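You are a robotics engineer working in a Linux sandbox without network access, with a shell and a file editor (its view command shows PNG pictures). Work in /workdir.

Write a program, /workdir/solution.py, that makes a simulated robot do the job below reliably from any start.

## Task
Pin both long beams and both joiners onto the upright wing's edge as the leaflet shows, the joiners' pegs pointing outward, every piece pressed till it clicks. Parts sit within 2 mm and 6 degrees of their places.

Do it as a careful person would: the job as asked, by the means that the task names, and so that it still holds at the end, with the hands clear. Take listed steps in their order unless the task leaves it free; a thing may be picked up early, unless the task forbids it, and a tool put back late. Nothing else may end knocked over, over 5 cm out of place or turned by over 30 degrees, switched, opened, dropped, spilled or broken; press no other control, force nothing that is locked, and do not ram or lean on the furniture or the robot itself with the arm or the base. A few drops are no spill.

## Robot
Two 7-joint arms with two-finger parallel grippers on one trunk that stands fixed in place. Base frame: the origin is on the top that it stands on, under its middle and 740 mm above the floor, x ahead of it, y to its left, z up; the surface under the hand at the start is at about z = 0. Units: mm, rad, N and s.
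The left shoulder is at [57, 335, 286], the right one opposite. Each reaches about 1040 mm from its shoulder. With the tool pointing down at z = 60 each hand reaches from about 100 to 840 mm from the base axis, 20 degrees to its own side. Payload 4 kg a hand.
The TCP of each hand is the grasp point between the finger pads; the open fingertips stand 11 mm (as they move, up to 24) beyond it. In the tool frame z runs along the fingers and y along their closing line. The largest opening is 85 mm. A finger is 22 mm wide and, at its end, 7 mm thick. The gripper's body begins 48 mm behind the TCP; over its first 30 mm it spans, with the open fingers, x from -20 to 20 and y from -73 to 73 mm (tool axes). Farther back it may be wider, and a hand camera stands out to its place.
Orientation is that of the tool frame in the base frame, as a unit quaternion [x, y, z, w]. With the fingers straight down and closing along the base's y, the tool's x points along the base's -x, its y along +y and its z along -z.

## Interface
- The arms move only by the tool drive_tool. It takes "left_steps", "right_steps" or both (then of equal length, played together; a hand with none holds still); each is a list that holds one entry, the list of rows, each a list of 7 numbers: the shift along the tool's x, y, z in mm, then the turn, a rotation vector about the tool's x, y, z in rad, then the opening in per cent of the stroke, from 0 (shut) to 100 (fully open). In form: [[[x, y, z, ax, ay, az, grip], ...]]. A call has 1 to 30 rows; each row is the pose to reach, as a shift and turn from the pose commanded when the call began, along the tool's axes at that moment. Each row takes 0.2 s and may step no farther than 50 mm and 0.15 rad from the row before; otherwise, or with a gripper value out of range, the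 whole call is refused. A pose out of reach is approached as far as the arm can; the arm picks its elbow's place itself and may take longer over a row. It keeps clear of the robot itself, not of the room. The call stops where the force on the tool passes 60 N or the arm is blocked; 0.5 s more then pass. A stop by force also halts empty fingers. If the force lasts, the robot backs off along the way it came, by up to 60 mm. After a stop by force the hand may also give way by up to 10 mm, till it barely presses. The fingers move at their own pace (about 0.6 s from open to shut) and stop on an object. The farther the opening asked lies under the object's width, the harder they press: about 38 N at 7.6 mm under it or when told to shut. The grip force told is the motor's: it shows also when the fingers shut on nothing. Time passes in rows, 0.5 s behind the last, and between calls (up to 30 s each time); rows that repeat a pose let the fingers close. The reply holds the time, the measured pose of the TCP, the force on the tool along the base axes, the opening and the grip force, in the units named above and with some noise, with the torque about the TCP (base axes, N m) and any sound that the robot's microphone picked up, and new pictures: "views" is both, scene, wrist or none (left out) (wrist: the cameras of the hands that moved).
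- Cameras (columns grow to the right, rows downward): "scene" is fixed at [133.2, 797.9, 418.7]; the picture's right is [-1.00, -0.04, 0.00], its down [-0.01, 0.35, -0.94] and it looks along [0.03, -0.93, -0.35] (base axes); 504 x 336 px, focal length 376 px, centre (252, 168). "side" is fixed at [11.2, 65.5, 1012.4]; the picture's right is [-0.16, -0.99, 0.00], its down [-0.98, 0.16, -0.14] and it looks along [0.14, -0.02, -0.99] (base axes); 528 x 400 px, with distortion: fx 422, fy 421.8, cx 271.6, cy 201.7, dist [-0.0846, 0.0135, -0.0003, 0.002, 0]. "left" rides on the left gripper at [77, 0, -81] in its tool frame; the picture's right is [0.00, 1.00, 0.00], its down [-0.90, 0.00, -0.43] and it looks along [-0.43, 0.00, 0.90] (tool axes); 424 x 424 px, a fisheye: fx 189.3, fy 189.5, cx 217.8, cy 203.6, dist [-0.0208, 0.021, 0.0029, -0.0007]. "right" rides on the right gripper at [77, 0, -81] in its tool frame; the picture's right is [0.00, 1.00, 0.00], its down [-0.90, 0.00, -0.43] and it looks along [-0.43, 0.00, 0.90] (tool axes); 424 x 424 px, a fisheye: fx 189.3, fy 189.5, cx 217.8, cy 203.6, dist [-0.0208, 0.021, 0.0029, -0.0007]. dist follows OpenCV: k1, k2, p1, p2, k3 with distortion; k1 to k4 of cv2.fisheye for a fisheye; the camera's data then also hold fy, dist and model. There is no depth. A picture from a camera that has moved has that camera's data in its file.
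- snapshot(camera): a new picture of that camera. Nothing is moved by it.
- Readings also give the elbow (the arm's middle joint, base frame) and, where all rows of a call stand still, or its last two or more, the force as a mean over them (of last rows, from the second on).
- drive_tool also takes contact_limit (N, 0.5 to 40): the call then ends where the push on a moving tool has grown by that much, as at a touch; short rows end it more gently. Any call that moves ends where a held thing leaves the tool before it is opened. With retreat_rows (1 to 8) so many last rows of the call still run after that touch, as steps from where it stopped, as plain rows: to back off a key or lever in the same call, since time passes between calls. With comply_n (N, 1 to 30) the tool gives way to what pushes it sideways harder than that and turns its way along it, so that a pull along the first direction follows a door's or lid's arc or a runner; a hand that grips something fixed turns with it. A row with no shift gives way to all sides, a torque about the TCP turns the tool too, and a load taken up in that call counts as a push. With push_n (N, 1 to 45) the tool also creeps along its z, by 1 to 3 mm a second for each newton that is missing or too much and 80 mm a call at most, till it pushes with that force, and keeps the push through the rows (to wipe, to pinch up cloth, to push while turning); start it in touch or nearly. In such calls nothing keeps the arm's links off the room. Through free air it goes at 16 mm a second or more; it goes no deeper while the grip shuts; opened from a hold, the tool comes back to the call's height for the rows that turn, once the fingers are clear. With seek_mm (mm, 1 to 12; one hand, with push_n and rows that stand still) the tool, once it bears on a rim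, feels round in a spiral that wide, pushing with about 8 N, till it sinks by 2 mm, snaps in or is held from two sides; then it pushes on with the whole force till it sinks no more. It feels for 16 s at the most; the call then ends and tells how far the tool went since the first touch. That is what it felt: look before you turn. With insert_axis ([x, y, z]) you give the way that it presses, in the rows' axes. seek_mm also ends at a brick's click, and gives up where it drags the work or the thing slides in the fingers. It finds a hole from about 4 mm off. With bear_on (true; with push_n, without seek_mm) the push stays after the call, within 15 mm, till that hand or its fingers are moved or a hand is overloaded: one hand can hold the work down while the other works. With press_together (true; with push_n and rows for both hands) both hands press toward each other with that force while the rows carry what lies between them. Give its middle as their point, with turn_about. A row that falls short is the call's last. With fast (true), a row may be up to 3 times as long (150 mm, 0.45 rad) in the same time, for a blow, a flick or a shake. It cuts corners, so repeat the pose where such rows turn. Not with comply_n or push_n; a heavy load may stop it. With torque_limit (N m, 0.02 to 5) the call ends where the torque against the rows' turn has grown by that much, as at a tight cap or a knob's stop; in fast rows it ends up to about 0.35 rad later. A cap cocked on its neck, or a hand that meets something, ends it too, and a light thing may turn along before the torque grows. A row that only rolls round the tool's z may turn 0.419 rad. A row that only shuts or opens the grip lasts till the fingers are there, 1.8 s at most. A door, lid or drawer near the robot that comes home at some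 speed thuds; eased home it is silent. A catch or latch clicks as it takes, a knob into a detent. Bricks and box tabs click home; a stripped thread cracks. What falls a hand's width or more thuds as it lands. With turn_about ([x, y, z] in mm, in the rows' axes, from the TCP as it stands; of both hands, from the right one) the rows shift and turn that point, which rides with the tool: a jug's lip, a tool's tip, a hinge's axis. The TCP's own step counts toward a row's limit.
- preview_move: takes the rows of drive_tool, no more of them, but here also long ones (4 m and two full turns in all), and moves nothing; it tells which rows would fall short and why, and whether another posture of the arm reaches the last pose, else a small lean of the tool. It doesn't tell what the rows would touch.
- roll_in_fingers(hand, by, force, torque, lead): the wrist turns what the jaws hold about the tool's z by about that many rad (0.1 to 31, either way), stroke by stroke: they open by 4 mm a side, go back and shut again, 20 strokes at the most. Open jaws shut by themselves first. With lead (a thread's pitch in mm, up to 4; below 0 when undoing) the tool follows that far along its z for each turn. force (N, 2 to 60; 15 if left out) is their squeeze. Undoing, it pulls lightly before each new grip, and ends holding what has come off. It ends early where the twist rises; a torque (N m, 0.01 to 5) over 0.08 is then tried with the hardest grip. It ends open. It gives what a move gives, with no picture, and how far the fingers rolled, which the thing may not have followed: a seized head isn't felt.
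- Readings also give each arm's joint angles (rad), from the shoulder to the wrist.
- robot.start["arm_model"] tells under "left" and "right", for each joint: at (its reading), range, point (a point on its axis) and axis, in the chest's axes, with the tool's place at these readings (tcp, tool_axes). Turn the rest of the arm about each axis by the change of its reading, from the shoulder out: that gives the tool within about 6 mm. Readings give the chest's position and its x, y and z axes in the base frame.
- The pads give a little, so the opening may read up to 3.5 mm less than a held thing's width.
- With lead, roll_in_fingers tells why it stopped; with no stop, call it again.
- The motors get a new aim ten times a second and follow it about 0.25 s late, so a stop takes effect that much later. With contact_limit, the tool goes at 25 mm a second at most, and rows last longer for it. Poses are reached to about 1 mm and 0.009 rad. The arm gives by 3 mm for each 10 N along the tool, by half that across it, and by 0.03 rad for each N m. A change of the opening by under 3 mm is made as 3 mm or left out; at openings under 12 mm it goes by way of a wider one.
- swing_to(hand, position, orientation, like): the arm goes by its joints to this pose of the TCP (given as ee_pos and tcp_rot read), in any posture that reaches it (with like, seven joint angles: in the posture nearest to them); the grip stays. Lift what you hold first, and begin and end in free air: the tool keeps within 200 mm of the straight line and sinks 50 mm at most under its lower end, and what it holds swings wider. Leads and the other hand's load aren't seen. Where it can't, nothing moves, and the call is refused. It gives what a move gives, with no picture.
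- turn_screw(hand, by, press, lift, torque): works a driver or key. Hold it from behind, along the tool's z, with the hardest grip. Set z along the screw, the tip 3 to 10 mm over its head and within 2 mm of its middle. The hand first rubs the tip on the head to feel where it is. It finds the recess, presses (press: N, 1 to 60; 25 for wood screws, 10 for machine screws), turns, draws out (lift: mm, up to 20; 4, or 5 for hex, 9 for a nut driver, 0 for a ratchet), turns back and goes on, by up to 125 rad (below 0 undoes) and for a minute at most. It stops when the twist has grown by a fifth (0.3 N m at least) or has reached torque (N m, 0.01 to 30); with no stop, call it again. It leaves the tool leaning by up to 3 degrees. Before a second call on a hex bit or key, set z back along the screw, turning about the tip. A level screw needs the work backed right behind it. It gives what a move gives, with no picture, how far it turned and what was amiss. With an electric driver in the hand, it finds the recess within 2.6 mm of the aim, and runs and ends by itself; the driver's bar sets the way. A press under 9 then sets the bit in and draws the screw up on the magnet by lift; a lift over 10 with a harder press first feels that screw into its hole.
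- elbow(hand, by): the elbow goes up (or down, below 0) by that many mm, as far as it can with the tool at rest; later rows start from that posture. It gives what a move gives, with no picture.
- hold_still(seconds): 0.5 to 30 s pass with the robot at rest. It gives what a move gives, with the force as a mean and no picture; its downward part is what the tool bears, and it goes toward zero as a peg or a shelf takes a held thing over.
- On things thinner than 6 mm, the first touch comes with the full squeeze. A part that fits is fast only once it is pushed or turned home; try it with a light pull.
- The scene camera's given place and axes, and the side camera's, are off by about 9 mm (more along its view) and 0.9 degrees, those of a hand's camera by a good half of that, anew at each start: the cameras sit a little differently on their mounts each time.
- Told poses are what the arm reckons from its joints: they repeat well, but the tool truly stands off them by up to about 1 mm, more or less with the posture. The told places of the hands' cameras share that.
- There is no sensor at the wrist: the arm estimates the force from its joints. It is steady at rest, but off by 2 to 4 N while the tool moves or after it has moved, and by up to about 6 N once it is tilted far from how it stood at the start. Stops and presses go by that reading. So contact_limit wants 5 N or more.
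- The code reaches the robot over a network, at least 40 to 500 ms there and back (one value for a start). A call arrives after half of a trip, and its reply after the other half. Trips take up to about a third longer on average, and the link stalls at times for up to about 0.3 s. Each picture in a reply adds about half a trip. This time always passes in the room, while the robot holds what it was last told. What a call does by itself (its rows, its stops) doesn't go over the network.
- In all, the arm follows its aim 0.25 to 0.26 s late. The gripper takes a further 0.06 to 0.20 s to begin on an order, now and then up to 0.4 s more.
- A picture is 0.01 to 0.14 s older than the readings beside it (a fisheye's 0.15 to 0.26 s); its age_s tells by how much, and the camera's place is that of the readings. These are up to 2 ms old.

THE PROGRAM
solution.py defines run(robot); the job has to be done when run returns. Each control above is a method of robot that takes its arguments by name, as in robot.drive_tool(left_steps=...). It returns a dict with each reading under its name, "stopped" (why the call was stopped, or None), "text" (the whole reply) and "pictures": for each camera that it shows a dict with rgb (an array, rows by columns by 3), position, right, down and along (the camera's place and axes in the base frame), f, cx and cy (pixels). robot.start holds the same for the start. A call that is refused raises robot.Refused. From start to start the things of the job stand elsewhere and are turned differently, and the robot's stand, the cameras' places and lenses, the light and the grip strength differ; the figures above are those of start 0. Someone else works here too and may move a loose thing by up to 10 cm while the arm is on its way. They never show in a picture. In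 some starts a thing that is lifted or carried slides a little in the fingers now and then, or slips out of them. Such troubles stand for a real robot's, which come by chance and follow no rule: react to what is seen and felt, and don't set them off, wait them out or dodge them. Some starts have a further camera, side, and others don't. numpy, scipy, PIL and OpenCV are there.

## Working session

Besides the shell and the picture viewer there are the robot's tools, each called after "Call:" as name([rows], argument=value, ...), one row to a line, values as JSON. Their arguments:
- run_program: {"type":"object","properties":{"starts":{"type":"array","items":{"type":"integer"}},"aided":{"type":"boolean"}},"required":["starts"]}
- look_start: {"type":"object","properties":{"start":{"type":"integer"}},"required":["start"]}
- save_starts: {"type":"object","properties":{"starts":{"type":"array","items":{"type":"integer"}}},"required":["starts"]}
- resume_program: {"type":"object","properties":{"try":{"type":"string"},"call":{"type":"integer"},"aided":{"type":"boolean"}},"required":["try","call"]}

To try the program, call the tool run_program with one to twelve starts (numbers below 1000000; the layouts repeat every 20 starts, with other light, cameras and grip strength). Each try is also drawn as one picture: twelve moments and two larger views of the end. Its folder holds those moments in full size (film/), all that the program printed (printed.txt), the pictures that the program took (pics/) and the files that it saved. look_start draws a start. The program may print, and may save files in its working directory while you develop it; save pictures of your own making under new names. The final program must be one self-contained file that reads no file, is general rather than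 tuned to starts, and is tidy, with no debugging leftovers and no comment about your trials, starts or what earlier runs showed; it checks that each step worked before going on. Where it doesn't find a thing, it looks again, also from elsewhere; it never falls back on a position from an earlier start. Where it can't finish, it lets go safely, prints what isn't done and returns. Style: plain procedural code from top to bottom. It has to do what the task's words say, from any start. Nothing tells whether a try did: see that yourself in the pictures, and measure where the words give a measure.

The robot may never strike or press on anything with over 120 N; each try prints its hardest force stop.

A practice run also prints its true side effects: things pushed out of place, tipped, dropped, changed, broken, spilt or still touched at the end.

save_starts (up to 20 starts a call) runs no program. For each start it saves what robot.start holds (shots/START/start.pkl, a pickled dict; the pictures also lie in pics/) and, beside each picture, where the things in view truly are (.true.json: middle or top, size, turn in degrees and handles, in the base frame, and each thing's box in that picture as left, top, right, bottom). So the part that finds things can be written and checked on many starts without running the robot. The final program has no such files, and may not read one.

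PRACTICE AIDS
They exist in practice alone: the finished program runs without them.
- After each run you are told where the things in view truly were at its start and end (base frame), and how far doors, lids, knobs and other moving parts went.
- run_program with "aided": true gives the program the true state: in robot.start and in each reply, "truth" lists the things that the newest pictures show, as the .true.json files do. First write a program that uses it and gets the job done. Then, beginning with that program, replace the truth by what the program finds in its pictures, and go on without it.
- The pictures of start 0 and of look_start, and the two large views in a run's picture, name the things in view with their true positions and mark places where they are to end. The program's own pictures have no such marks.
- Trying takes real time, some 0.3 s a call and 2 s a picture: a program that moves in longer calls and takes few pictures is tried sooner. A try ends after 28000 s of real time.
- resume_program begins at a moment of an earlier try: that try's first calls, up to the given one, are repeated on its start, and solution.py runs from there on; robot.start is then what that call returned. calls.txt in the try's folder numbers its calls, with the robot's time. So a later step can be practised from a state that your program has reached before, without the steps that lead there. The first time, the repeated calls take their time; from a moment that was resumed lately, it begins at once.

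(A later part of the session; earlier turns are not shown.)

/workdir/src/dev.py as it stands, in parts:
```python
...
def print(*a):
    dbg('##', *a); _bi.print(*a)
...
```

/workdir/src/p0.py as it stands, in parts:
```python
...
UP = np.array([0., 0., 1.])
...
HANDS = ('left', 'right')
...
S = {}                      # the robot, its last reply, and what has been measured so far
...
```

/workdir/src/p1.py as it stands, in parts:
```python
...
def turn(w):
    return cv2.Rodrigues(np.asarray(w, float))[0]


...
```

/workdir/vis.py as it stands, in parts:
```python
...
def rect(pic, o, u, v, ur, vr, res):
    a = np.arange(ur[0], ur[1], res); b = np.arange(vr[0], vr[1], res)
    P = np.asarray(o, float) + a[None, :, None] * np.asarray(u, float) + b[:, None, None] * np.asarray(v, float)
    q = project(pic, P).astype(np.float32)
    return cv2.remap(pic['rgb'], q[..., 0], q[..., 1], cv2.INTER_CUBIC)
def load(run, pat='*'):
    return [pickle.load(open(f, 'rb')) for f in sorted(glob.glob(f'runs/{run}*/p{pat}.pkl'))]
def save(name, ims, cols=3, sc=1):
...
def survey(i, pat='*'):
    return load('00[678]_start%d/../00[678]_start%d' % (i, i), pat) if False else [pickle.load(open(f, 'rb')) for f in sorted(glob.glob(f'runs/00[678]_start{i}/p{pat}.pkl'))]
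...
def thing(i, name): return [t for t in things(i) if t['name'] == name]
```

Call:
run_program(starts=[11,15], aided=true)

```text
start 11: the program ran to its end; ended at 146 s after 83 calls; force stops 0; side effects: none; picture: runs/014_start11/film.png
truly, at the start (base frame, mm): long pin middle [134.0, 194.0, 3.0], turned 47.0 degrees; long pin middle [283.0, 199.0, 3.0], turned -168.0 degrees; short pin middle [167.0, 121.0, 12.0], turned 51.0 degrees; long beam middle [227.0, -360.0, 16.0], turned -90.0 degrees; long beam middle [267.0, -360.0, 16.0], turned -90.0 degrees; joiner middle [190.0, -326.0, 16.0], turned -90.0 degrees; joiner middle [190.0, -396.0, 16.0], turned -90.0 degrees; wing leaflet middle [480.0, -106.0, 133.0], turned -105.0 degrees; upright wing middle [200.0, -110.0, 58.0], turned -90.0 degrees; beam tray middle [230.0, -360.0, 7.0], turned -90.0 degrees; pin tray middle [225.0, 132.0, 10.0], turned -84.0 degrees; slotted holder middle [200.0, -110.0, 19.0], turned -90.0 degrees
truly, at the end (base frame, mm): long pin middle [134.0, 194.0, 3.0], turned 47.0 degrees; long pin middle [283.0, 199.0, 3.0], turned -168.0 degrees; long beam middle [227.0, -360.0, 16.0], turned -90.0 degrees; long beam middle [267.0, -360.0, 16.0], turned -90.0 degrees; joiner middle [190.0, -326.0, 16.0], turned -90.0 degrees; joiner middle [190.0, -396.0, 16.0], turned -90.0 degrees; beam tray middle [230.0, -360.0, 7.0], turned -90.0 degrees

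start 15: the program ran to its end; ended at 127 s after 78 calls; force stops 0; side effects: none; picture: runs/014_start15/film.png
truly, at the start (base frame, mm): long pin middle [253.0, 227.0, 8.0], turned -3.0 degrees; long pin middle [221.0, 306.0, 8.0], turned 1.0 degrees; short pin middle [349.0, 197.0, 3.0], turned -141.0 degrees; short pin middle [321.0, 343.0, 8.0], turned 20.0 degrees; short pin middle [306.0, 221.0, 8.0], turned -89.0 degrees; long beam middle [276.0, -210.0, 16.0], turned -90.0 degrees; long beam middle [316.0, -210.0, 16.0], turned -90.0 degrees; wing leaflet middle [538.0, -50.0, 133.0], turned -93.0 degrees; upright wing middle [250.0, 40.0, 58.0], turned -90.0 degrees; slotted holder middle [250.0, 40.0, 19.0], turned -90.0 degrees; beam tray middle [280.0, -210.0, 7.0], turned -90.0 degrees; pin tray middle [269.0, 277.0, 10.0], turned -95.0 degrees
truly, at the end (base frame, mm): long pin middle [253.0, 227.0, 8.0], turned -3.0 degrees; long pin middle [221.0, 306.0, 8.0], turned 1.0 degrees; short pin middle [349.0, 197.0, 3.0], turned -141.0 degrees; short pin middle [321.0, 343.0, 8.0], turned 20.0 degrees; short pin middle [306.0, 221.0, 8.0], turned -89.0 degrees; long beam middle [276.0, -210.0, 16.0], turned -90.0 degrees; long beam middle [316.0, -210.0, 16.0], turned -90.0 degrees; joiner middle [240.0, -176.0, 16.0], turned -90.0 degrees; joiner middle [240.0, -246.0, 16.0], turned -90.0 degrees
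```

```bash
cd /workdir && ls -d runs/* | tail -2; grep -v snap $(ls -d runs/*_start11 | tail -1)/log.txt | cut -c1-200
```

```text
runs/014_start11
runs/014_start15
1 drL 1 3 [442.5, 123.1, 399.9] F [-0.4, 0.2, 2.5] w 85.1 q   
2 drR 3 3 [370.9, -271.5, 400.3] F [-0.6, 0.4, -0.8] w 85.1 q   
3 swL 11 0 [307.1, 583.1, 354.2] F [1.3, -2.1, 2.1] w 85.1 q [-0.8, 0.1, 0.0, 1.6, -0.0, 1.4, 0.0]  
4 swR 19 0 [307.9, -583.1, 354.6] F [-1.8, 2.1, -1.1] w 85.1 q [-0.7, 0.1, 0.1, 1.6, 0.0, 1.4, 0.0]  
5 drR 23 15 [202.1, -176.1, 190.4] F [-1.0, 1.5, -0.1] w 85.1 q [-0.1, -0.1, -0.9, 2.3, -0.1, 0.9, 0.4]  
6 drR 24 2 [201.7, -177.0, 188.8] F [-1.5, 2.3, 0.4] w 85.1 q   
8 drR 26 2 [201.0, -135.8, 188.6] F [-0.2, 1.1, -1.0] w 85.1 q   
10 drR 28 3 [171.6, -176.7, 219.1] F [-1.3, 2.1, -0.7] w 85.1 q   
12 drR 30 5 [206.9, -151.7, 181.5] F [-1.1, 0.4, 0.7] w 85.1 q   right hand out of reach, approached as far as the arm can: row 3 (row 3: joint 4 at its end (1 is at the shoulder); short by 5.0 mm and
13 drR 31 3 [207.7, -151.1, 181.3] F [-0.6, 0.4, -0.2] w 85.1 q   right hand out of reach, approached as far as the arm can: row 1 (row 1: joint 4 at its end (1 is at the shoulder); short by 12.0 mm a
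14 drR 32 2 [207.3, -151.2, 181.1] F [-0.5, 0.5, 0.0] w 85.1 q   right hand out of reach, approached as far as the arm can: row 1 (row 1: joint 4 at its end (1 is at the shoulder); short by 25.0 mm an
16 drR 35 6 [190.2, -196.6, 220.2] F [0.0, 1.6, -1.0] w 85.1 q   
18 drR 37 5 [177.8, -163.0, 193.7] F [-1.0, 1.6, -0.7] w 85.1 q   
20 drR 40 7 [225.5, -190.3, 193.8] F [-2.2, 0.6, 0.6] w 85.1 q [-0.6, -0.6, -1.2, 2.4, -0.3, 0.9, 0.7]  
22 drR 44 13 [306.5, -148.5, 189.1] F [-1.9, 1.0, -1.3] w 85.1 q [-1.7, -0.3, -2.1, 2.1, -0.3, 0.9, 2.4]  
24 drR 49 18 [207.1, -91.2, 188.9] F [0.1, 0.6, 0.1] w 85.1 q [-1.0, -0.6, -1.4, 2.2, -0.7, 1.2, 0.2]  
25 drR 52 7 [173.3, -71.2, 189.3] F [-0.4, 0.1, -1.1] w 85.1 q [-0.9, -0.8, -1.3, 2.2, -0.8, 1.4, -0.6]  
27 drR 54 4 [201.1, -87.4, 167.5] F [-1.6, -0.3, 0.3] w 85.1 q   
29 drR 57 10 [199.9, -109.8, 170.4] F [-0.8, 1.0, -0.4] w 85.1 q [-1.1, -0.7, -1.3, 2.2, -0.8, 1.2, -1.5]  
30 drR 59 5 [200.0, 14.7, 99.2] F [-1.5, 0.6, -1.6] w 85.1 q   
32 drR 61 3 [199.9, -73.1, 100.2] F [-1.1, 1.1, 0.0] w 85.1 q   
34 drR 63 3 [200.5, -73.7, 180.0] F [-0.4, 1.0, -0.8] w 85.1 q   
35 drR 67 18 [199.8, -101.3, 172.7] F [-1.2, 0.6, 0.5] w 85.1 q [-1.4, -0.2, -2.2, 2.2, -0.2, 0.8, 0.1]  
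36 drR 70 7 [200.1, -110.1, 169.6] F [-0.7, 0.4, -0.5] w 85.1 q [-1.5, -0.2, -2.3, 2.3, -0.2, 0.8, 0.8]  
37 drR 71 3 [200.3, -138.4, 99.8] F [-2.0, 0.6, -2.1] w 85.1 q   
39 drR 74 3 [200.2, -184.5, 100.3] F [-1.7, 1.7, -0.8] w 85.1 q   right hand out of reach, approached as far as the arm can: row 2 (row 2: joint 4 at its end (1 is at the shoulder); short by 43.0 mm a
40 drR 75 2 [200.1, -185.4, 100.5] F [-1.7, 1.5, -0.6] w 85.1 q   right hand out of reach, approached as far as the arm can: row 1 (row 1: joint 4 at its end (1 is at the shoulder); short by 41.0 mm a
41 drR 76 2 [200.5, -186.2, 100.6] F [-1.8, 1.6, -0.6] w 85.1 q   right hand out of reach, approached as far as the arm can: row 1 (row 1: joint 4 at its end (1 is at the shoulder); short by 41.0 mm a
43 drR 78 3 [200.7, -186.4, 180.2] F [-0.7, 0.6, -1.1] w 85.1 q   
44 drR 80 3 [200.5, -186.3, 261.1] F [-0.5, 0.7, -0.3] w 85.1 q   
45 drR 84 19 [305.1, -584.1, 353.9] F [-0.6, 1.3, -0.9] w 85.1 q [-1.2, 0.1, -0.5, 1.6, 0.1, 1.4, -0.1]  
46 drR 86 2 [309.0, -582.3, 355.4] F [-1.1, 0.6, -0.9] w 85.1 q   
47 drR 87 2 [307.7, -583.3, 354.0] F [-0.9, 0.4, -1.1] w 85.1 q   
48 drL 91 16 [201.2, -43.6, 188.6] F [0.0, 0.4, 3.4] w 85.1 q [0.5, 0.5, -1.0, 1.8, 0.5, 1.1, -0.7]  
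50 drL 93 2 [202.0, -2.8, 189.1] F [-2.0, -1.7, 1.7] w 85.1 q   
52 drL 95 3 [171.9, -43.0, 218.5] F [0.7, -1.4, 3.0] w 85.1 q   
54 drL 97 5 [222.9, -78.8, 163.7] F [-0.5, -0.7, 3.9] w 85.1 q   
56 drL 100 7 [189.8, -23.5, 220.2] F [0.0, -0.1, 3.1] w 85.1 q [0.7, 0.7, -0.9, 1.5, 0.3, 1.5, -0.5]  
58 drL 102 5 [225.2, -29.0, 193.8] F [-1.2, -0.1, 2.9] w 85.1 q   
60 drL 105 7 [178.2, -57.1, 193.8] F [-0.1, -0.9, 0.5] w 85.1 q [0.3, 0.6, -1.1, 1.9, 0.2, 0.9, -0.4]  
62 drL 109 13 [172.8, -148.8, 188.6] F [-1.7, -0.6, 3.3] w 85.1 q [1.1, 0.6, -0.4, 1.5, 0.2, 1.1, -2.1]  
64 drL 114 18 [273.0, -90.1, 189.0] F [-1.3, 0.1, 2.1] w 85.1 q [0.5, 0.7, -1.0, 1.6, 0.6, 1.2, 0.2]  
65 drL 116 7 [307.0, -71.5, 189.1] F [0.9, -0.9, 2.7] w 85.1 q [0.4, 0.8, -1.2, 1.6, 0.8, 1.3, 0.9]  
67 drL 118 4 [279.1, -87.6, 167.6] F [-0.3, -0.2, 1.7] w 85.1 q   
69 drL 122 10 [200.0, -110.7, 170.6] F [1.2, -1.8, -0.1] w 85.1 q [0.7, 0.7, -0.9, 1.6, 0.6, 1.1, -0.2]  
70 drL 124 5 [200.4, 16.1, 100.7] F [-0.9, -0.9, 3.8] w 85.1 q   
72 drL 125 3 [199.3, -72.9, 99.9] F [0.1, -2.4, 0.8] w 85.1 q   
74 drL 127 3 [199.7, -73.0, 180.4] F [0.8, -1.3, 0.4] w 85.1 q   
75 drL 132 18 [199.6, -101.0, 172.1] F [-0.6, -0.8, 3.7] w 85.1 q [1.1, 0.5, -0.3, 1.7, 0.1, 1.0, -2.2]  
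76 drL 134 7 [200.1, -110.2, 169.9] F [-0.4, -0.6, 2.5] w 85.1 q [1.2, 0.5, -0.1, 1.7, 0.0, 1.0, -2.9]  
77 drL 135 3 [200.2, -139.0, 99.1] F [2.1, -2.0, 2.2] w 85.1 q   
79 drL 137 3 [200.0, -227.1, 99.5] F [-0.7, -0.8, 3.5] w 85.1 q   
81 drL 139 3 [199.8, -226.8, 180.4] F [-0.6, -0.1, 1.2] w 85.1 q   
82 drL 141 3 [200.4, -226.8, 260.4] F [1.3, -1.4, 2.8] w 85.1 q   
83 drL 146 20 [306.8, 583.1, 354.1] F [-0.4, -1.4, 0.9] w 85.1 q [1.2, -0.4, 1.5, 1.6, 0.4, 1.5, -0.5]  
```

```bash
cd /workdir && cat > src/p2.py <<'E'
# ---------------------------------------------------------------- cameras

def view_of(picture, mount):
    """A picture with its camera's place and axes, corrected by the mount's measured error."""
    R = np.column_stack([picture['right'], picture['down'], picture['along']])
    return dict(picture, R=R @ turn(mount[3:]), p=picture['position'] + R @ mount[:3])


def look(hand):
    return view_of(S['robot'].snapshot(camera=hand)['pictures'][hand], S['mount'][hand])


def project(view, P):
    d = (P - view['p']) @ view['R']
    r = np.hypot(d[..., 0], d[..., 1]) + 1e-9
    t = np.arctan2(r, d[..., 2])
    scale = t * np.polyval([*view['dist'][::-1], 1], t * t) / r
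    return d[..., :2] * scale[..., None] * [view['f'], view['fy']] + [view['cx'], view['cy']]


def rays(view, pixels):
    u = (np.asarray(pixels, float) - [view['cx'], view['cy']]) / [view['f'], view['fy']]
    r = np.linalg.norm(u, axis=-1, keepdims=True) + 1e-9
    table = np.linspace(0, 1.5, 600)
    t = np.interp(r, table * np.polyval([*view['dist'][::-1], 1], table * table), table)
    return np.concatenate([u / r * np.sin(t), np.cos(t)], -1) @ view['R'].T


def on_level(view, pixels, z):
    d = rays(view, pixels)
    return view['p'] + d * (z - view['p'][2]) / np.minimum(d[..., 2:], -1e-3)


def clear_part(opening):
    """The pixels of a hand camera that show neither the lens's rim nor the own fingers."""
    row, col = np.mgrid[:424, :424]
    return (np.hypot(col - 212, row - 212) < 198) & (row < 222 + np.maximum(0, np.abs(col - 214) - 60 - opening) * 0.5)


def resample(view, P, image=None):
    q = project(view, P).astype(np.float32)
    return cv2.remap(view['rgb'] if image is None else image, q[..., 0], q[..., 1], cv2.INTER_CUBIC if image is None else cv2.INTER_LINEAR)


def track(first, other, corners):
    """Where the corners of the first view lie in the other one; NaN where they are lost."""
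    grid = np.dstack(np.meshgrid(np.arange(424), np.arange(424)))
    rough = lambda pixels: first['p'] + 300 * rays(first, pixels)
    grey = lambda rgb: cv2.cvtColor(rgb, cv2.COLOR_RGB2GRAY).astype(np.float32)
    flat = lambda g: np.clip(128 + 150 * (g - cv2.GaussianBlur(g, (0, 0), 6)) / (cv2.GaussianBlur(g, (0, 0), 6) + 30), 0, 255).astype(np.uint8)
    a, b = flat(grey(first['rgb'])), flat(grey(resample(other, rough(grid))))
    options = dict(winSize=(11, 11), maxLevel=2, criteria=(3, 40, 0.005))
    there, found, _ = cv2.calcOpticalFlowPyrLK(a, b, corners, None, **options)
    back, refound, _ = cv2.calcOpticalFlowPyrLK(b, a, there, None, **options)
    pixels = project(other, rough(there))
    col, row = np.clip(np.round(pixels), 0, 423).astype(int).T
    good = (found & refound).ravel().astype(bool) & (np.linalg.norm(back - corners, axis=1) < 0.2) & clear_part(85)[row, col]
    for i in np.flatnonzero(good):
        patches = [cv2.getRectSubPix(image, (11, 11), tuple(map(float, at[i]))) for image, at in ((a, corners), (b, there))]
        good[i] = cv2.matchTemplate(*patches, cv2.TM_CCOEFF_NORMED)[0, 0] > 0.9
    pixels[~good] = np.nan
    return pixels


def meet(views, pixels, weights):
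    """For each tracked corner, the point nearest to its rays."""
    A, b = np.eye(3) * 1e-9, 0
    for view, q, w in zip(views, pixels, weights):
        d = rays(view, q)
        M = (np.eye(3) - d[:, :, None] * d[:, None, :]) * w[:, None, None]
        A, b = A + M, b + M @ view['p']
    return np.linalg.solve(A, b[..., None])[..., 0]


def fit_mount(pictures):
    """Bundle adjustment. Gives the camera's offset on its mount and the points of the room that it used."""
    views = [view_of(picture, np.zeros(6)) for picture in pictures]
    tracks = []
    for i, first in enumerate(views):
        grey = cv2.cvtColor(first['rgb'], cv2.COLOR_RGB2GRAY)
        corners = cv2.goodFeaturesToTrack(grey, 150, 0.01, 6, mask=clear_part(85).astype(np.uint8), blockSize=5)[:, 0]
        tracks.append([corners if other is first else track(first, other, corners) for other in views])
    pixels = np.concatenate(tracks, 1)
    seen = ~np.isnan(pixels[..., 0])
    pixels = np.nan_to_num(pixels, nan=212.)

    def misses(mount):
        fitted = [view_of(picture, mount) for picture in pictures]
        points = meet(fitted, pixels, seen)
        return np.array([project(view, points) for view in fitted]) - pixels, points

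    mount = np.zeros(6)
    for limit in (20, 2., 1., 0.6):
        miss, points = misses(mount)
        seen &= np.linalg.norm(miss, axis=2) < limit
        keep = (seen.sum(0) >= 3) & (np.linalg.norm(points - views[0]['p'], axis=1) < 2000)
        pixels, seen = pixels[:, keep], seen[:, keep]
        mount = least_squares(lambda m: np.r_[misses(m)[0][seen].ravel(), m[:3] / 30, m[3:] * 3], mount, loss='cauchy',
                              f_scale=max(0.15, limit / 20), x_scale=[1, 1, 1, .003, .003, .003]).x
    miss, points = misses(mount)
    S['stat'] = seen.sum(1), np.sqrt((miss[seen] ** 2).mean())
    return mount, points[seen.sum(0) >= 4]


E
cat > dv.py <<'E'
import pickle,glob,time,sys
import numpy as np, cv2
from vis import save
np.set_printoptions(suppress=True,precision=2,linewidth=200)
def rec(run):
    return pickle.load(open(sorted(glob.glob(f'runs/{run}/rec.pkl'))[-1],'rb'))
def snaps(run,h=None):
    return [r[2]['pictures'][r[1]['camera']] for r in rec(run)[1] if r[0]=='snapshot' and h in (None,r[1]['camera'])]
def src(*n): return ''.join(open(f'src/p{k}.py').read() for k in n)
E
cat > t2.py <<'E'
from dv import *
exec(src(0,1,2))
for run in ('014_start11','014_start15'):
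    for h in HANDS:
        P=snaps(run,h)
        for sub in (range(10),[0,1,3,5,7,8],[0,2,4,6,7,9]):
            t=time.time(); m,pts=fit_mount([P[k] for k in sub])
            z=pts[:,2]; 
            print(run,h,m[:3],np.degrees(m[3:]),S['stat'],len(pts),'z0 %.1f'%np.median(z[np.abs(z)<6]),(np.abs(z)<6).sum(),'%.1fs'%(time.time()-t))
save('tmp/a.png',[p['rgb']*(0.6+0.4*clear_part(85))[...,None] for p in P[:8]],4)
E
python t2.py
```

```text
014_start11 left [-3.89  2.86  0.73] [-0.35  0.6  -0.35] (array([371, 182, 181, 315, 212, 341, 227, 149, 290, 257]), np.float64(60.363090412381695)) 394 z0 0.2 42 4.6s
014_start11 left [-3.71  2.41  0.82] [-0.43  0.58 -0.39] (array([187, 127, 183, 187,  99, 114]), np.float64(63.55042670956275)) 156 z0 0.5 14 1.5s
014_start11 left [-5.81  3.38  0.61] [-0.29  0.96 -0.16] (array([131,  27,  90, 131,  74, 115]), np.float64(102.00568599436657)) 79 z0 0.4 16 1.6s
014_start11 right [ 2.82  1.71 -4.62] [0.44 0.12 0.3 ] (array([452, 325, 314, 352, 249, 163, 447, 248, 212, 351]), np.float64(85.65031132650923)) 495 z0 3.0 34 4.7s
014_start11 right [ 2.7   1.64 -4.66] [0.44 0.16 0.42] (array([202, 179, 180,  82, 114, 104]), np.float64(0.22322405682539145)) 101 z0 0.3 13 1.5s
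014_start11 right [ 3.51  1.31 -5.2 ] [0.29 0.04 0.17] (array([216, 120, 185, 187, 114, 139]), np.float64(0.27675954435233174)) 164 z0 0.9 20 1.8s
014_start15 left [-3.26  3.74  1.67] [0.18 0.29 0.2 ] (array([319, 165, 127, 182, 230, 223, 289, 139, 219, 113]), np.float64(129.67575264843586)) 321 z0 3.5 70 4.0s
014_start15 left [-2.76  2.73  1.86] [-0.03  0.27 -0.03] (array([155, 104,  99, 148,  99, 128]), np.float64(31.157965625455518)) 130 z0 -0.8 49 1.3s
014_start15 left [-2.81  3.69  1.58] [0.25 0.12 0.36] (array([100,  77,  57, 104,  45,  12]), np.float64(119.23877918696925)) 52 z0 3.1 9 1.5s
014_start15 right [-4.23 -1.3   7.63] [-0.02  0.2  -0.18] (array([236, 144, 163, 133, 127, 161, 220, 148, 162, 188]), np.float64(0.26366066127335225)) 273 z0 5.2 2 4.4s
014_start15 right [-5.   -1.11  8.06] [ 0.01  0.36 -0.22] (array([134,  99, 112, 112,  97, 112]), np.float64(0.22732944063627952)) 81 z0 nan 0 1.5s
014_start15 right [-4.21 -1.45  7.77] [-0.04  0.22 -0.22] (array([153, 101,  95, 139,  78,  80]), np.float64(0.3672170316262419)) 106 z0 nan 0 1.5s
numpy/_core/fromnumeric.py:3860: RuntimeWarning: Mean of empty slice.
  return _methods._mean(a, axis=axis, dtype=dtype,
numpy/_core/_methods.py:144: RuntimeWarning: invalid value encountered in scalar divide
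  ret = ret.dtype.type(ret / rcount)
```

View /workdir/tmp/a.png

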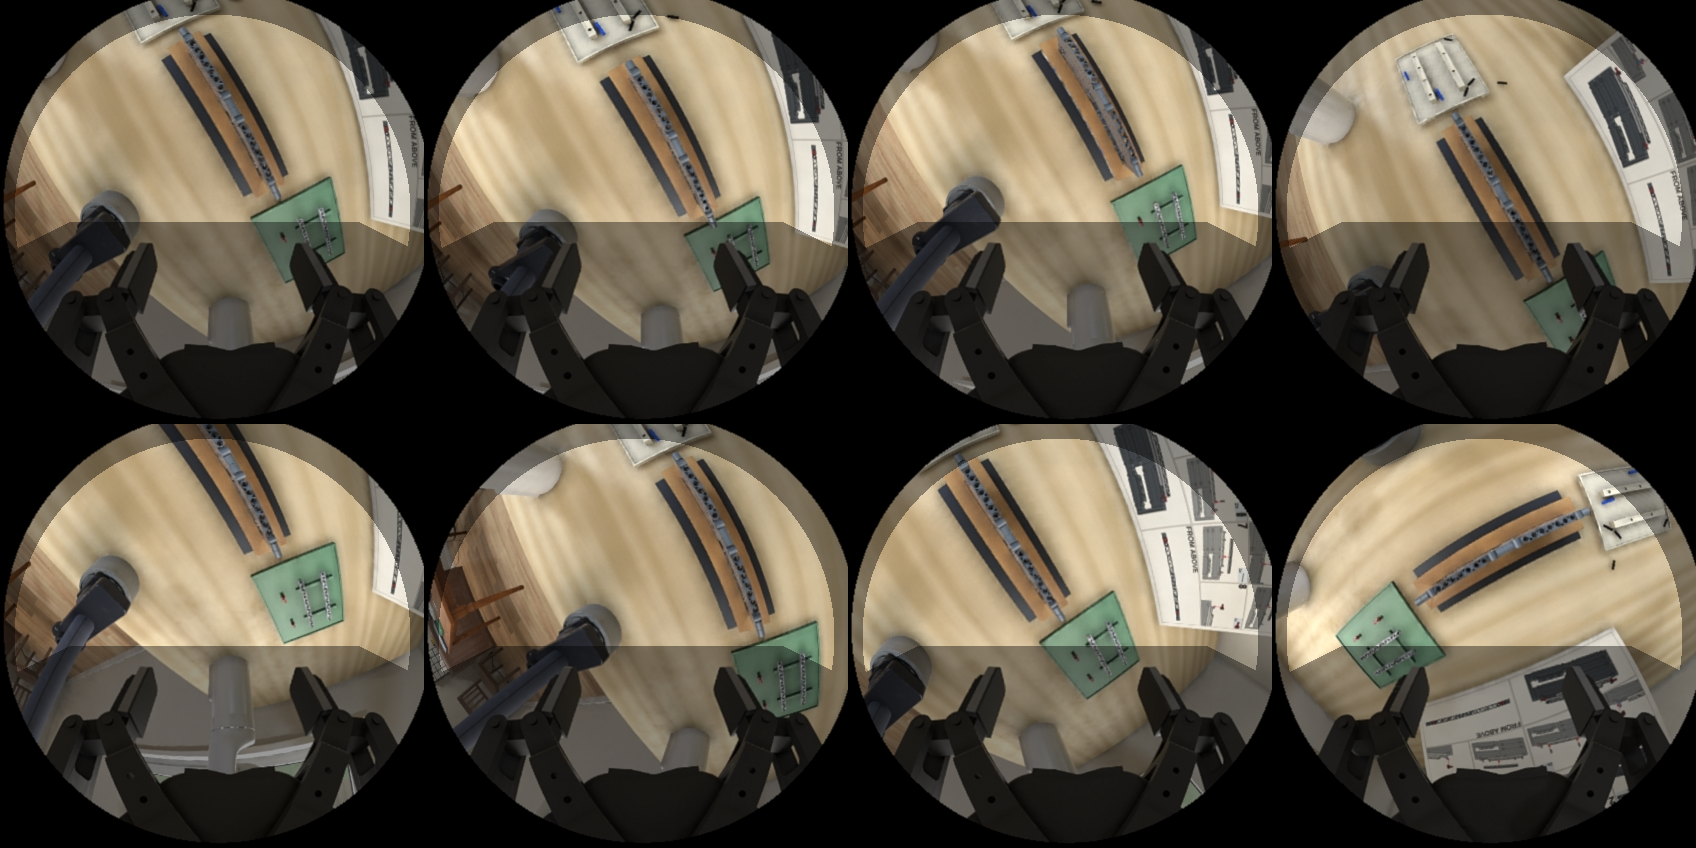

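```bash
cd /workdir && cat > t2.py <<'E'
from vis import *
rows=[]
for i in range(20):
    W=thing(i,'upright wing')[0]['centre']
    P=survey(i,'*left_wing')
    if i==3: print([(np.round(p['position']-W),np.round(p['along'],1)) for p in P])
    rows.append(np.hstack([rect(p,[W[0],W[1],102],[0,-1,0],[-1,0,0],(-100,100),(-10,10),0.25) for p in (P[2],P[4])]))
cv2.imwrite('tmp/a.png',np.vstack(rows)[:,:,::-1])
E
python t2.py
```

```text
[(array([-27.,  -1., 224.]), array([ 0.4,  0. , -0.9])), (array([-16.,  34., 154.]), array([ 0.4,  0. , -0.9])), (array([-32., -36., 154.]), array([ 0.4,  0. , -0.9])), (array([-62.,  -1., 159.]), array([ 0.4, -0. , -0.9])), (array([  0., -38., 159.]), array([-0. ,  0.4, -0.9])), (array([ 62., -32., 159.]), array([-0.4,  0. , -0.9])), (array([ 37.,  29., 154.]), array([-0.4,  0. , -0.9]))]
```

View /workdir/tmp/a.png

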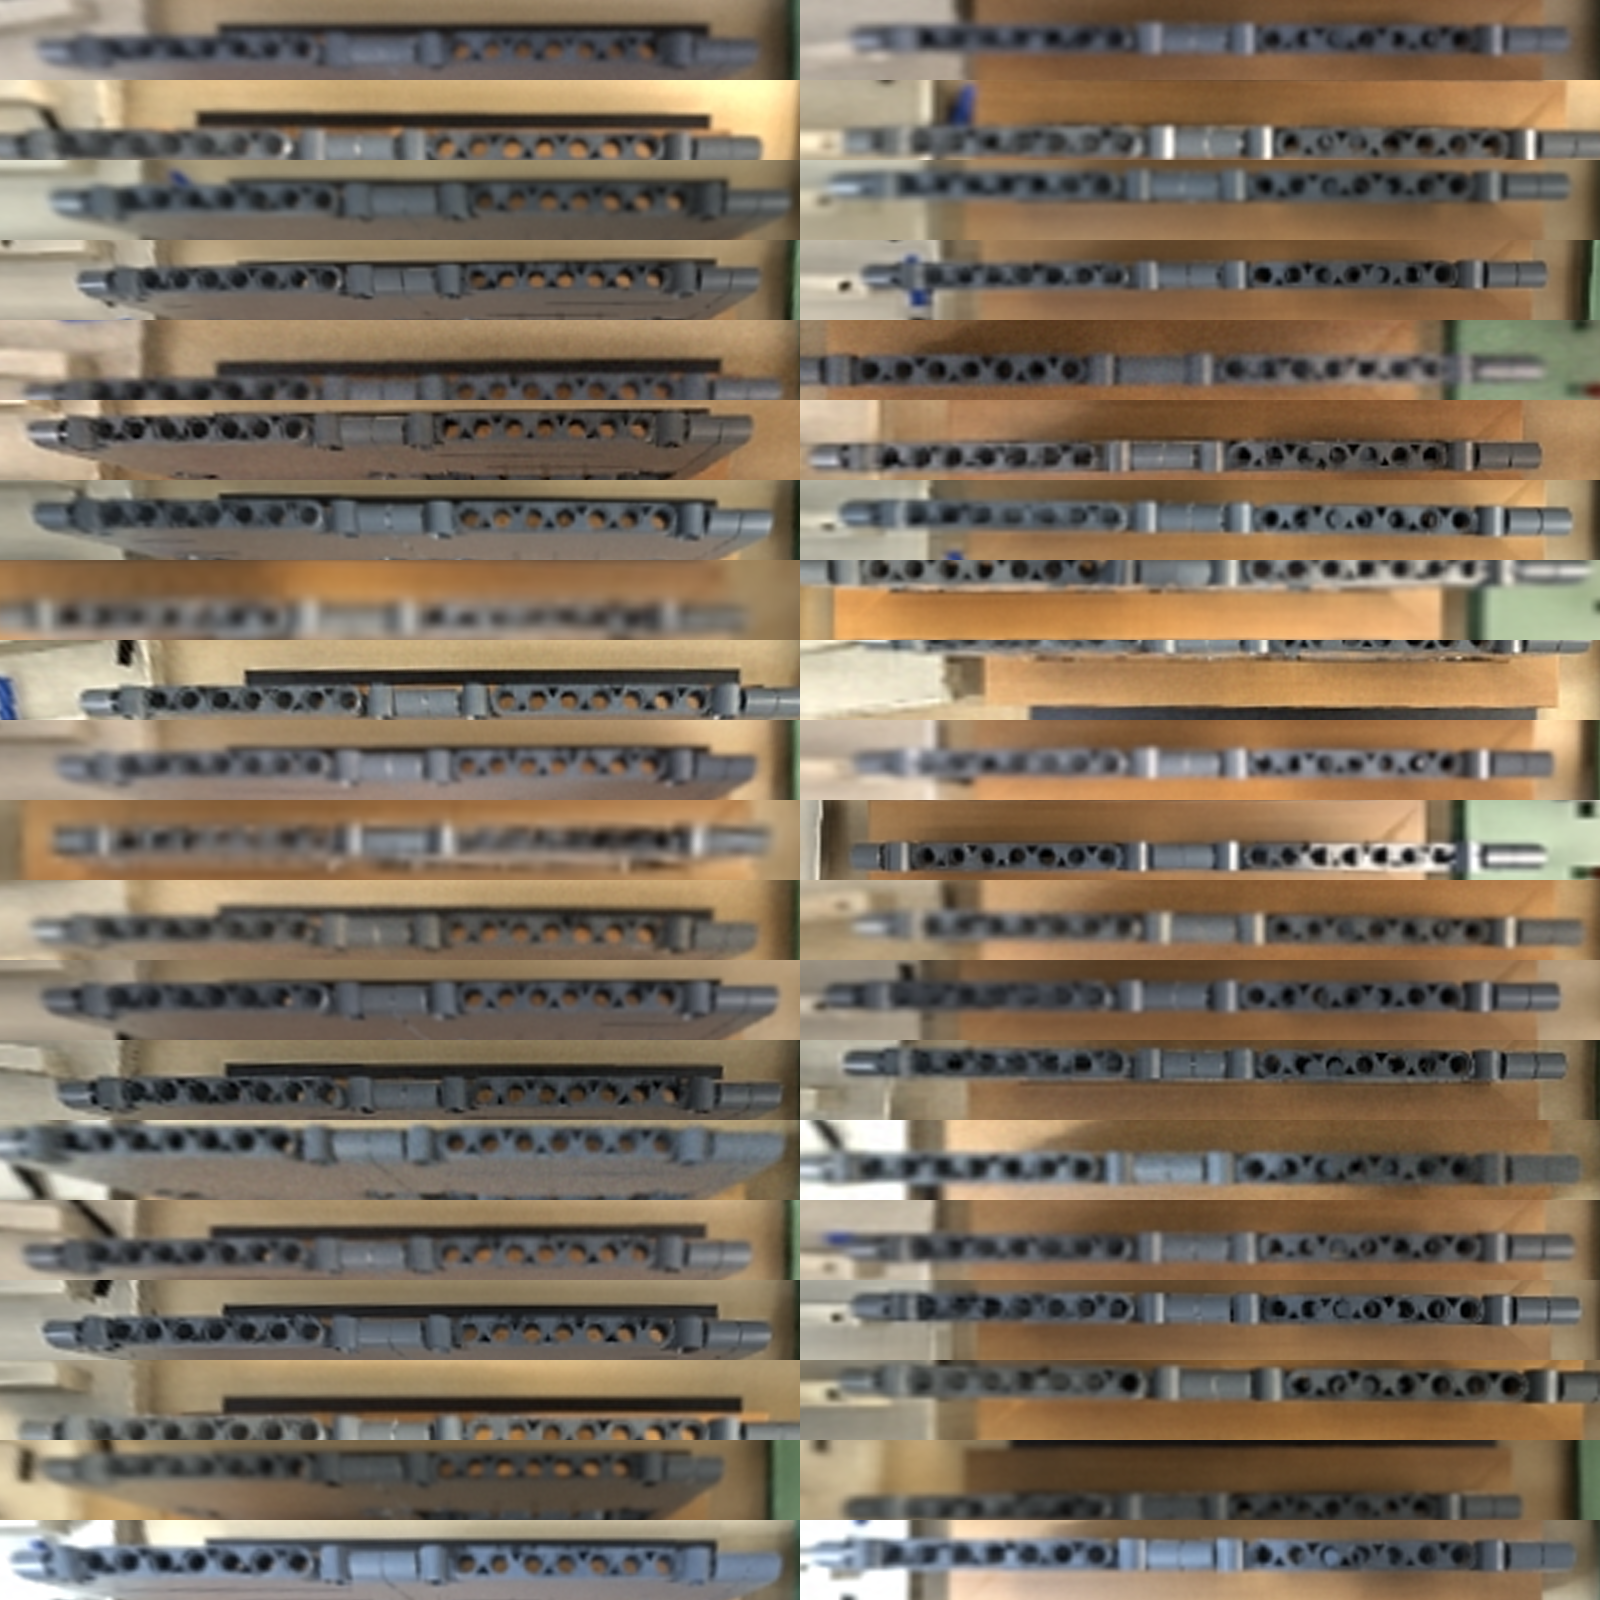

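```bash
cd /workdir && python - <<'E'
s=open('src/p2.py').read()
s=s[:s.index('def meet(')]
s+='''def fit_mount(pictures):
    """Bundle adjustment. Gives the camera's offset on its mount and the points of the room that it used."""
    views = [view_of(picture, np.zeros(6)) for picture in pictures]
    pixels, owner = [], []
    for i, first in enumerate(views):
        grey = cv2.cvtColor(first['rgb'], cv2.COLOR_RGB2GRAY)
        corners = cv2.goodFeaturesToTrack(grey, 200, 0.005, 6, mask=clear_part(85).astype(np.uint8), blockSize=5)[:, 0]
        pixels.append([np.nan * corners if other is first else track(first, other, corners) for other in views])
        owner.append(np.c_[np.full(len(corners), i), rays(first, corners) @ first['R']])
    pixels, owner = np.concatenate(pixels, 1), np.concatenate(owner)
    seen, anchor, ray = ~np.isnan(pixels[..., 0]), owner[:, 0].astype(int), owner[:, 1:]
    pixels = np.nan_to_num(pixels)

    def misses(mount, nearness):
        fitted = [view_of(picture, mount) for picture in pictures]
        p, R = (np.array([view[key] for view in fitted])[anchor] for key in 'pR')
        points = p + np.einsum('nij,nj->ni', R, ray) * 300 / nearness[:, None]
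        return np.array([project(view, points) for view in fitted]) - pixels, points

    mount, nearness = np.zeros(6), np.ones(len(ray))
    size = np.array([5, 5, 5, .008, .008, .008])
    for scale in np.geomspace(10, 0.3, 25):
        miss = misses(mount, nearness)[0]
        w = seen / (1 + (miss ** 2).sum(2) / scale ** 2) ** 2
        J = np.stack([(misses(mount + d, nearness)[0] - miss) * 1e3 for d in np.diag(size * 1e-3)], -1)
        K = (misses(mount, nearness + 1e-4)[0] - miss) * 1e4
        KK = np.einsum('vn,vnk,vnk->n', w, K, K) + 0.1
        KJ, Km = np.einsum('vn,vnk,vnki->ni', w, K, J), np.einsum('vn,vnk,vnk->n', w, K, miss)
        A = np.einsum('vn,vnki,vnkj->ij', w, J, J) - (KJ / KK[:, None]).T @ KJ + np.eye(6)
        b = np.einsum('vn,vnki,vnk->i', w, J, miss) - KJ.T @ (Km / KK) + mount / size
        step = -np.linalg.solve(A, b)
        mount, nearness = mount + step * size, np.clip(nearness - (Km + KJ @ step) / KK, 0.03, 6)
    miss, points = misses(mount, nearness)
    good = seen & (np.linalg.norm(miss, axis=2) < 0.6)
    S['stat'] = good.sum(1), np.round(np.median(np.linalg.norm(miss[seen],axis=1)),2), np.sqrt(np.diag(np.linalg.inv(A)))[:3]*5*0.3
    return mount, points[(good.sum(0) >= 3) & (KK > 200)]


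'''
open('src/p2.py','w').write(s)
E
cat > src/p3.py <<'E'
# ---------------------------------------------------------------- the wing

WING_TOP = 102.
PITCH = 8.
WING_HOLES = [*range(0, 7), *range(11, 18)]


def level_picture(view, centre, along, half, res):
    """The view as seen from above on the level of `centre`: columns run along `along`. Also the points and where they are seen."""
    a, b = (np.arange(-h, h + res / 2, res) for h in half)
    P = centre + a[None, :, None] * along + b[:, None, None] * np.cross(along, UP)
    valid = resample(view, P, clear_part(view['opening']).astype(np.float32)) > 0.99
    return resample(view, P).astype(np.float32), P, valid


def wing_pattern(a, b):
    """How dark the wing's edge is at `a` mm along it from hole 0 and `b` mm across, and where that is known."""
    dark, known = np.zeros(a.shape), np.zeros(a.shape)
    for k in WING_HOLES:
        r = np.hypot(a - PITCH * k, b)
        dark += 0.6 * (r < 2.4) + 0.25 * (r < 3.1)
        known += (np.abs(a - PITCH * k) <= 4) & (np.abs(b) < 3.7)
        if k + 1 in WING_HOLES:
            side = b * (1 if k % 2 == (k > 8) else -1)
            dark += (side < 3.1) & (np.abs(a - PITCH * k - 4) < (side - 1.0) * 0.65)
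    return dark, known > 0
E
cat > t2.py <<'E'
from dv import *
exec(src(0,1,2,3))
ims=[]
for run,W in (('014_start11',[200,-110,102.]),('014_start15',[250,40,102.])):
    for h in HANDS:
        P=snaps(run,h)
        for sub in ([0,1,3,5,7,8],[0,2,4,6,7,9],range(10)):
            t=time.time(); m,pts=fit_mount([P[k] for k in sub])
            z=pts[:,2]; 
            print(run,h,m[:3],np.degrees(m[3:]),S['stat'],len(pts),'%.1fs'%(time.time()-t))
        for p in P[10:]:
            v=dict(view_of(p,m),opening=85)
            im,Q,ok=level_picture(v,np.array(W),np.array([0,-1.,0]),(100,6),0.125)
            for k in WING_HOLES: cv2.circle(im,(int((100-72+8*k)*8),48),1,(255,0,0),-1)
            ims.append(im*np.where(ok,1.3,0.5)[...,None])
a,b=np.meshgrid(np.arange(-100,100.01,.125)+72,np.arange(-6,6.01,.125)); d,k=wing_pattern(a,b); ims.append(np.dstack([(200-150*d)*k]*3))
save('tmp/a.png',ims,1)
E
python t2.py
```

```text
014_start11 left [-3.13  2.12  0.96] [-0.47  0.47 -0.45] (array([230, 130, 238, 223, 102, 147]), np.float64(0.2), array([0.09, 0.08, 0.05])) 105 1.6s
014_start11 left [-3.78  2.68  0.7 ] [-0.4   0.57 -0.34] (array([185,  91, 150, 148, 107, 158]), np.float64(0.3), array([0.12, 0.12, 0.08])) 13 1.6s
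014_start11 left [-3.41  2.46  0.75] [-0.42  0.52 -0.41] (array([386, 208, 202, 363, 245, 360, 256, 178, 307, 289]), np.float64(0.28), array([0.06, 0.06, 0.03])) 189 4.4s
014_start11 right [ 2.91  1.55 -4.64] [0.43 0.11 0.42] (array([258, 176, 206, 131, 179, 150]), np.float64(0.21), array([0.07, 0.08, 0.09])) 71 1.4s
014_start11 right [ 2.82  1.46 -4.63] [0.38 0.17 0.2 ] (array([274, 168, 181, 277, 193, 221]), np.float64(0.22), array([0.08, 0.06, 0.09])) 41 1.5s
014_start11 right [ 2.96  1.65 -4.68] [0.43 0.11 0.3 ] (array([481, 335, 278, 400, 280, 214, 466, 325, 251, 392]), np.float64(0.28), array([0.05, 0.04, 0.04])) 347 4.2s
014_start15 left [-2.42  2.72  1.49] [-0.07  0.18 -0.08] (array([147,  98, 153, 178, 107, 122]), np.float64(0.34), array([0.07, 0.1 , 0.09])) 39 1.3s
014_start15 left [-2.89  3.83  1.5 ] [0.24 0.17 0.26] (array([190, 104, 160, 185, 111,  96]), np.float64(0.32), array([0.07, 0.12, 0.08])) 45 1.4s
014_start15 left [-2.82  3.52  1.57] [0.15 0.17 0.18] (array([295, 146, 155, 257, 240, 223, 283, 169, 225, 187]), np.float64(0.38), array([0.05, 0.07, 0.05])) 143 3.8s
014_start15 right [-4.07 -1.49  7.39] [-0.1   0.18 -0.25] (array([156, 104, 137, 123, 118, 138]), np.float64(0.25), array([0.11, 0.06, 0.1 ])) 35 1.4s
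014_start15 right [-3.55 -1.7   7.2 ] [-0.12  0.12 -0.29] (array([171,  99, 123, 182,  93, 143]), np.float64(0.29), array([0.11, 0.07, 0.12])) 40 1.4s
014_start15 right [-3.73 -1.45  7.24] [-0.08  0.1  -0.22] (array([296, 183, 145, 231, 170, 192, 290, 186, 227, 261]), np.float64(0.3), array([0.06, 0.04, 0.06])) 174 3.9s
```

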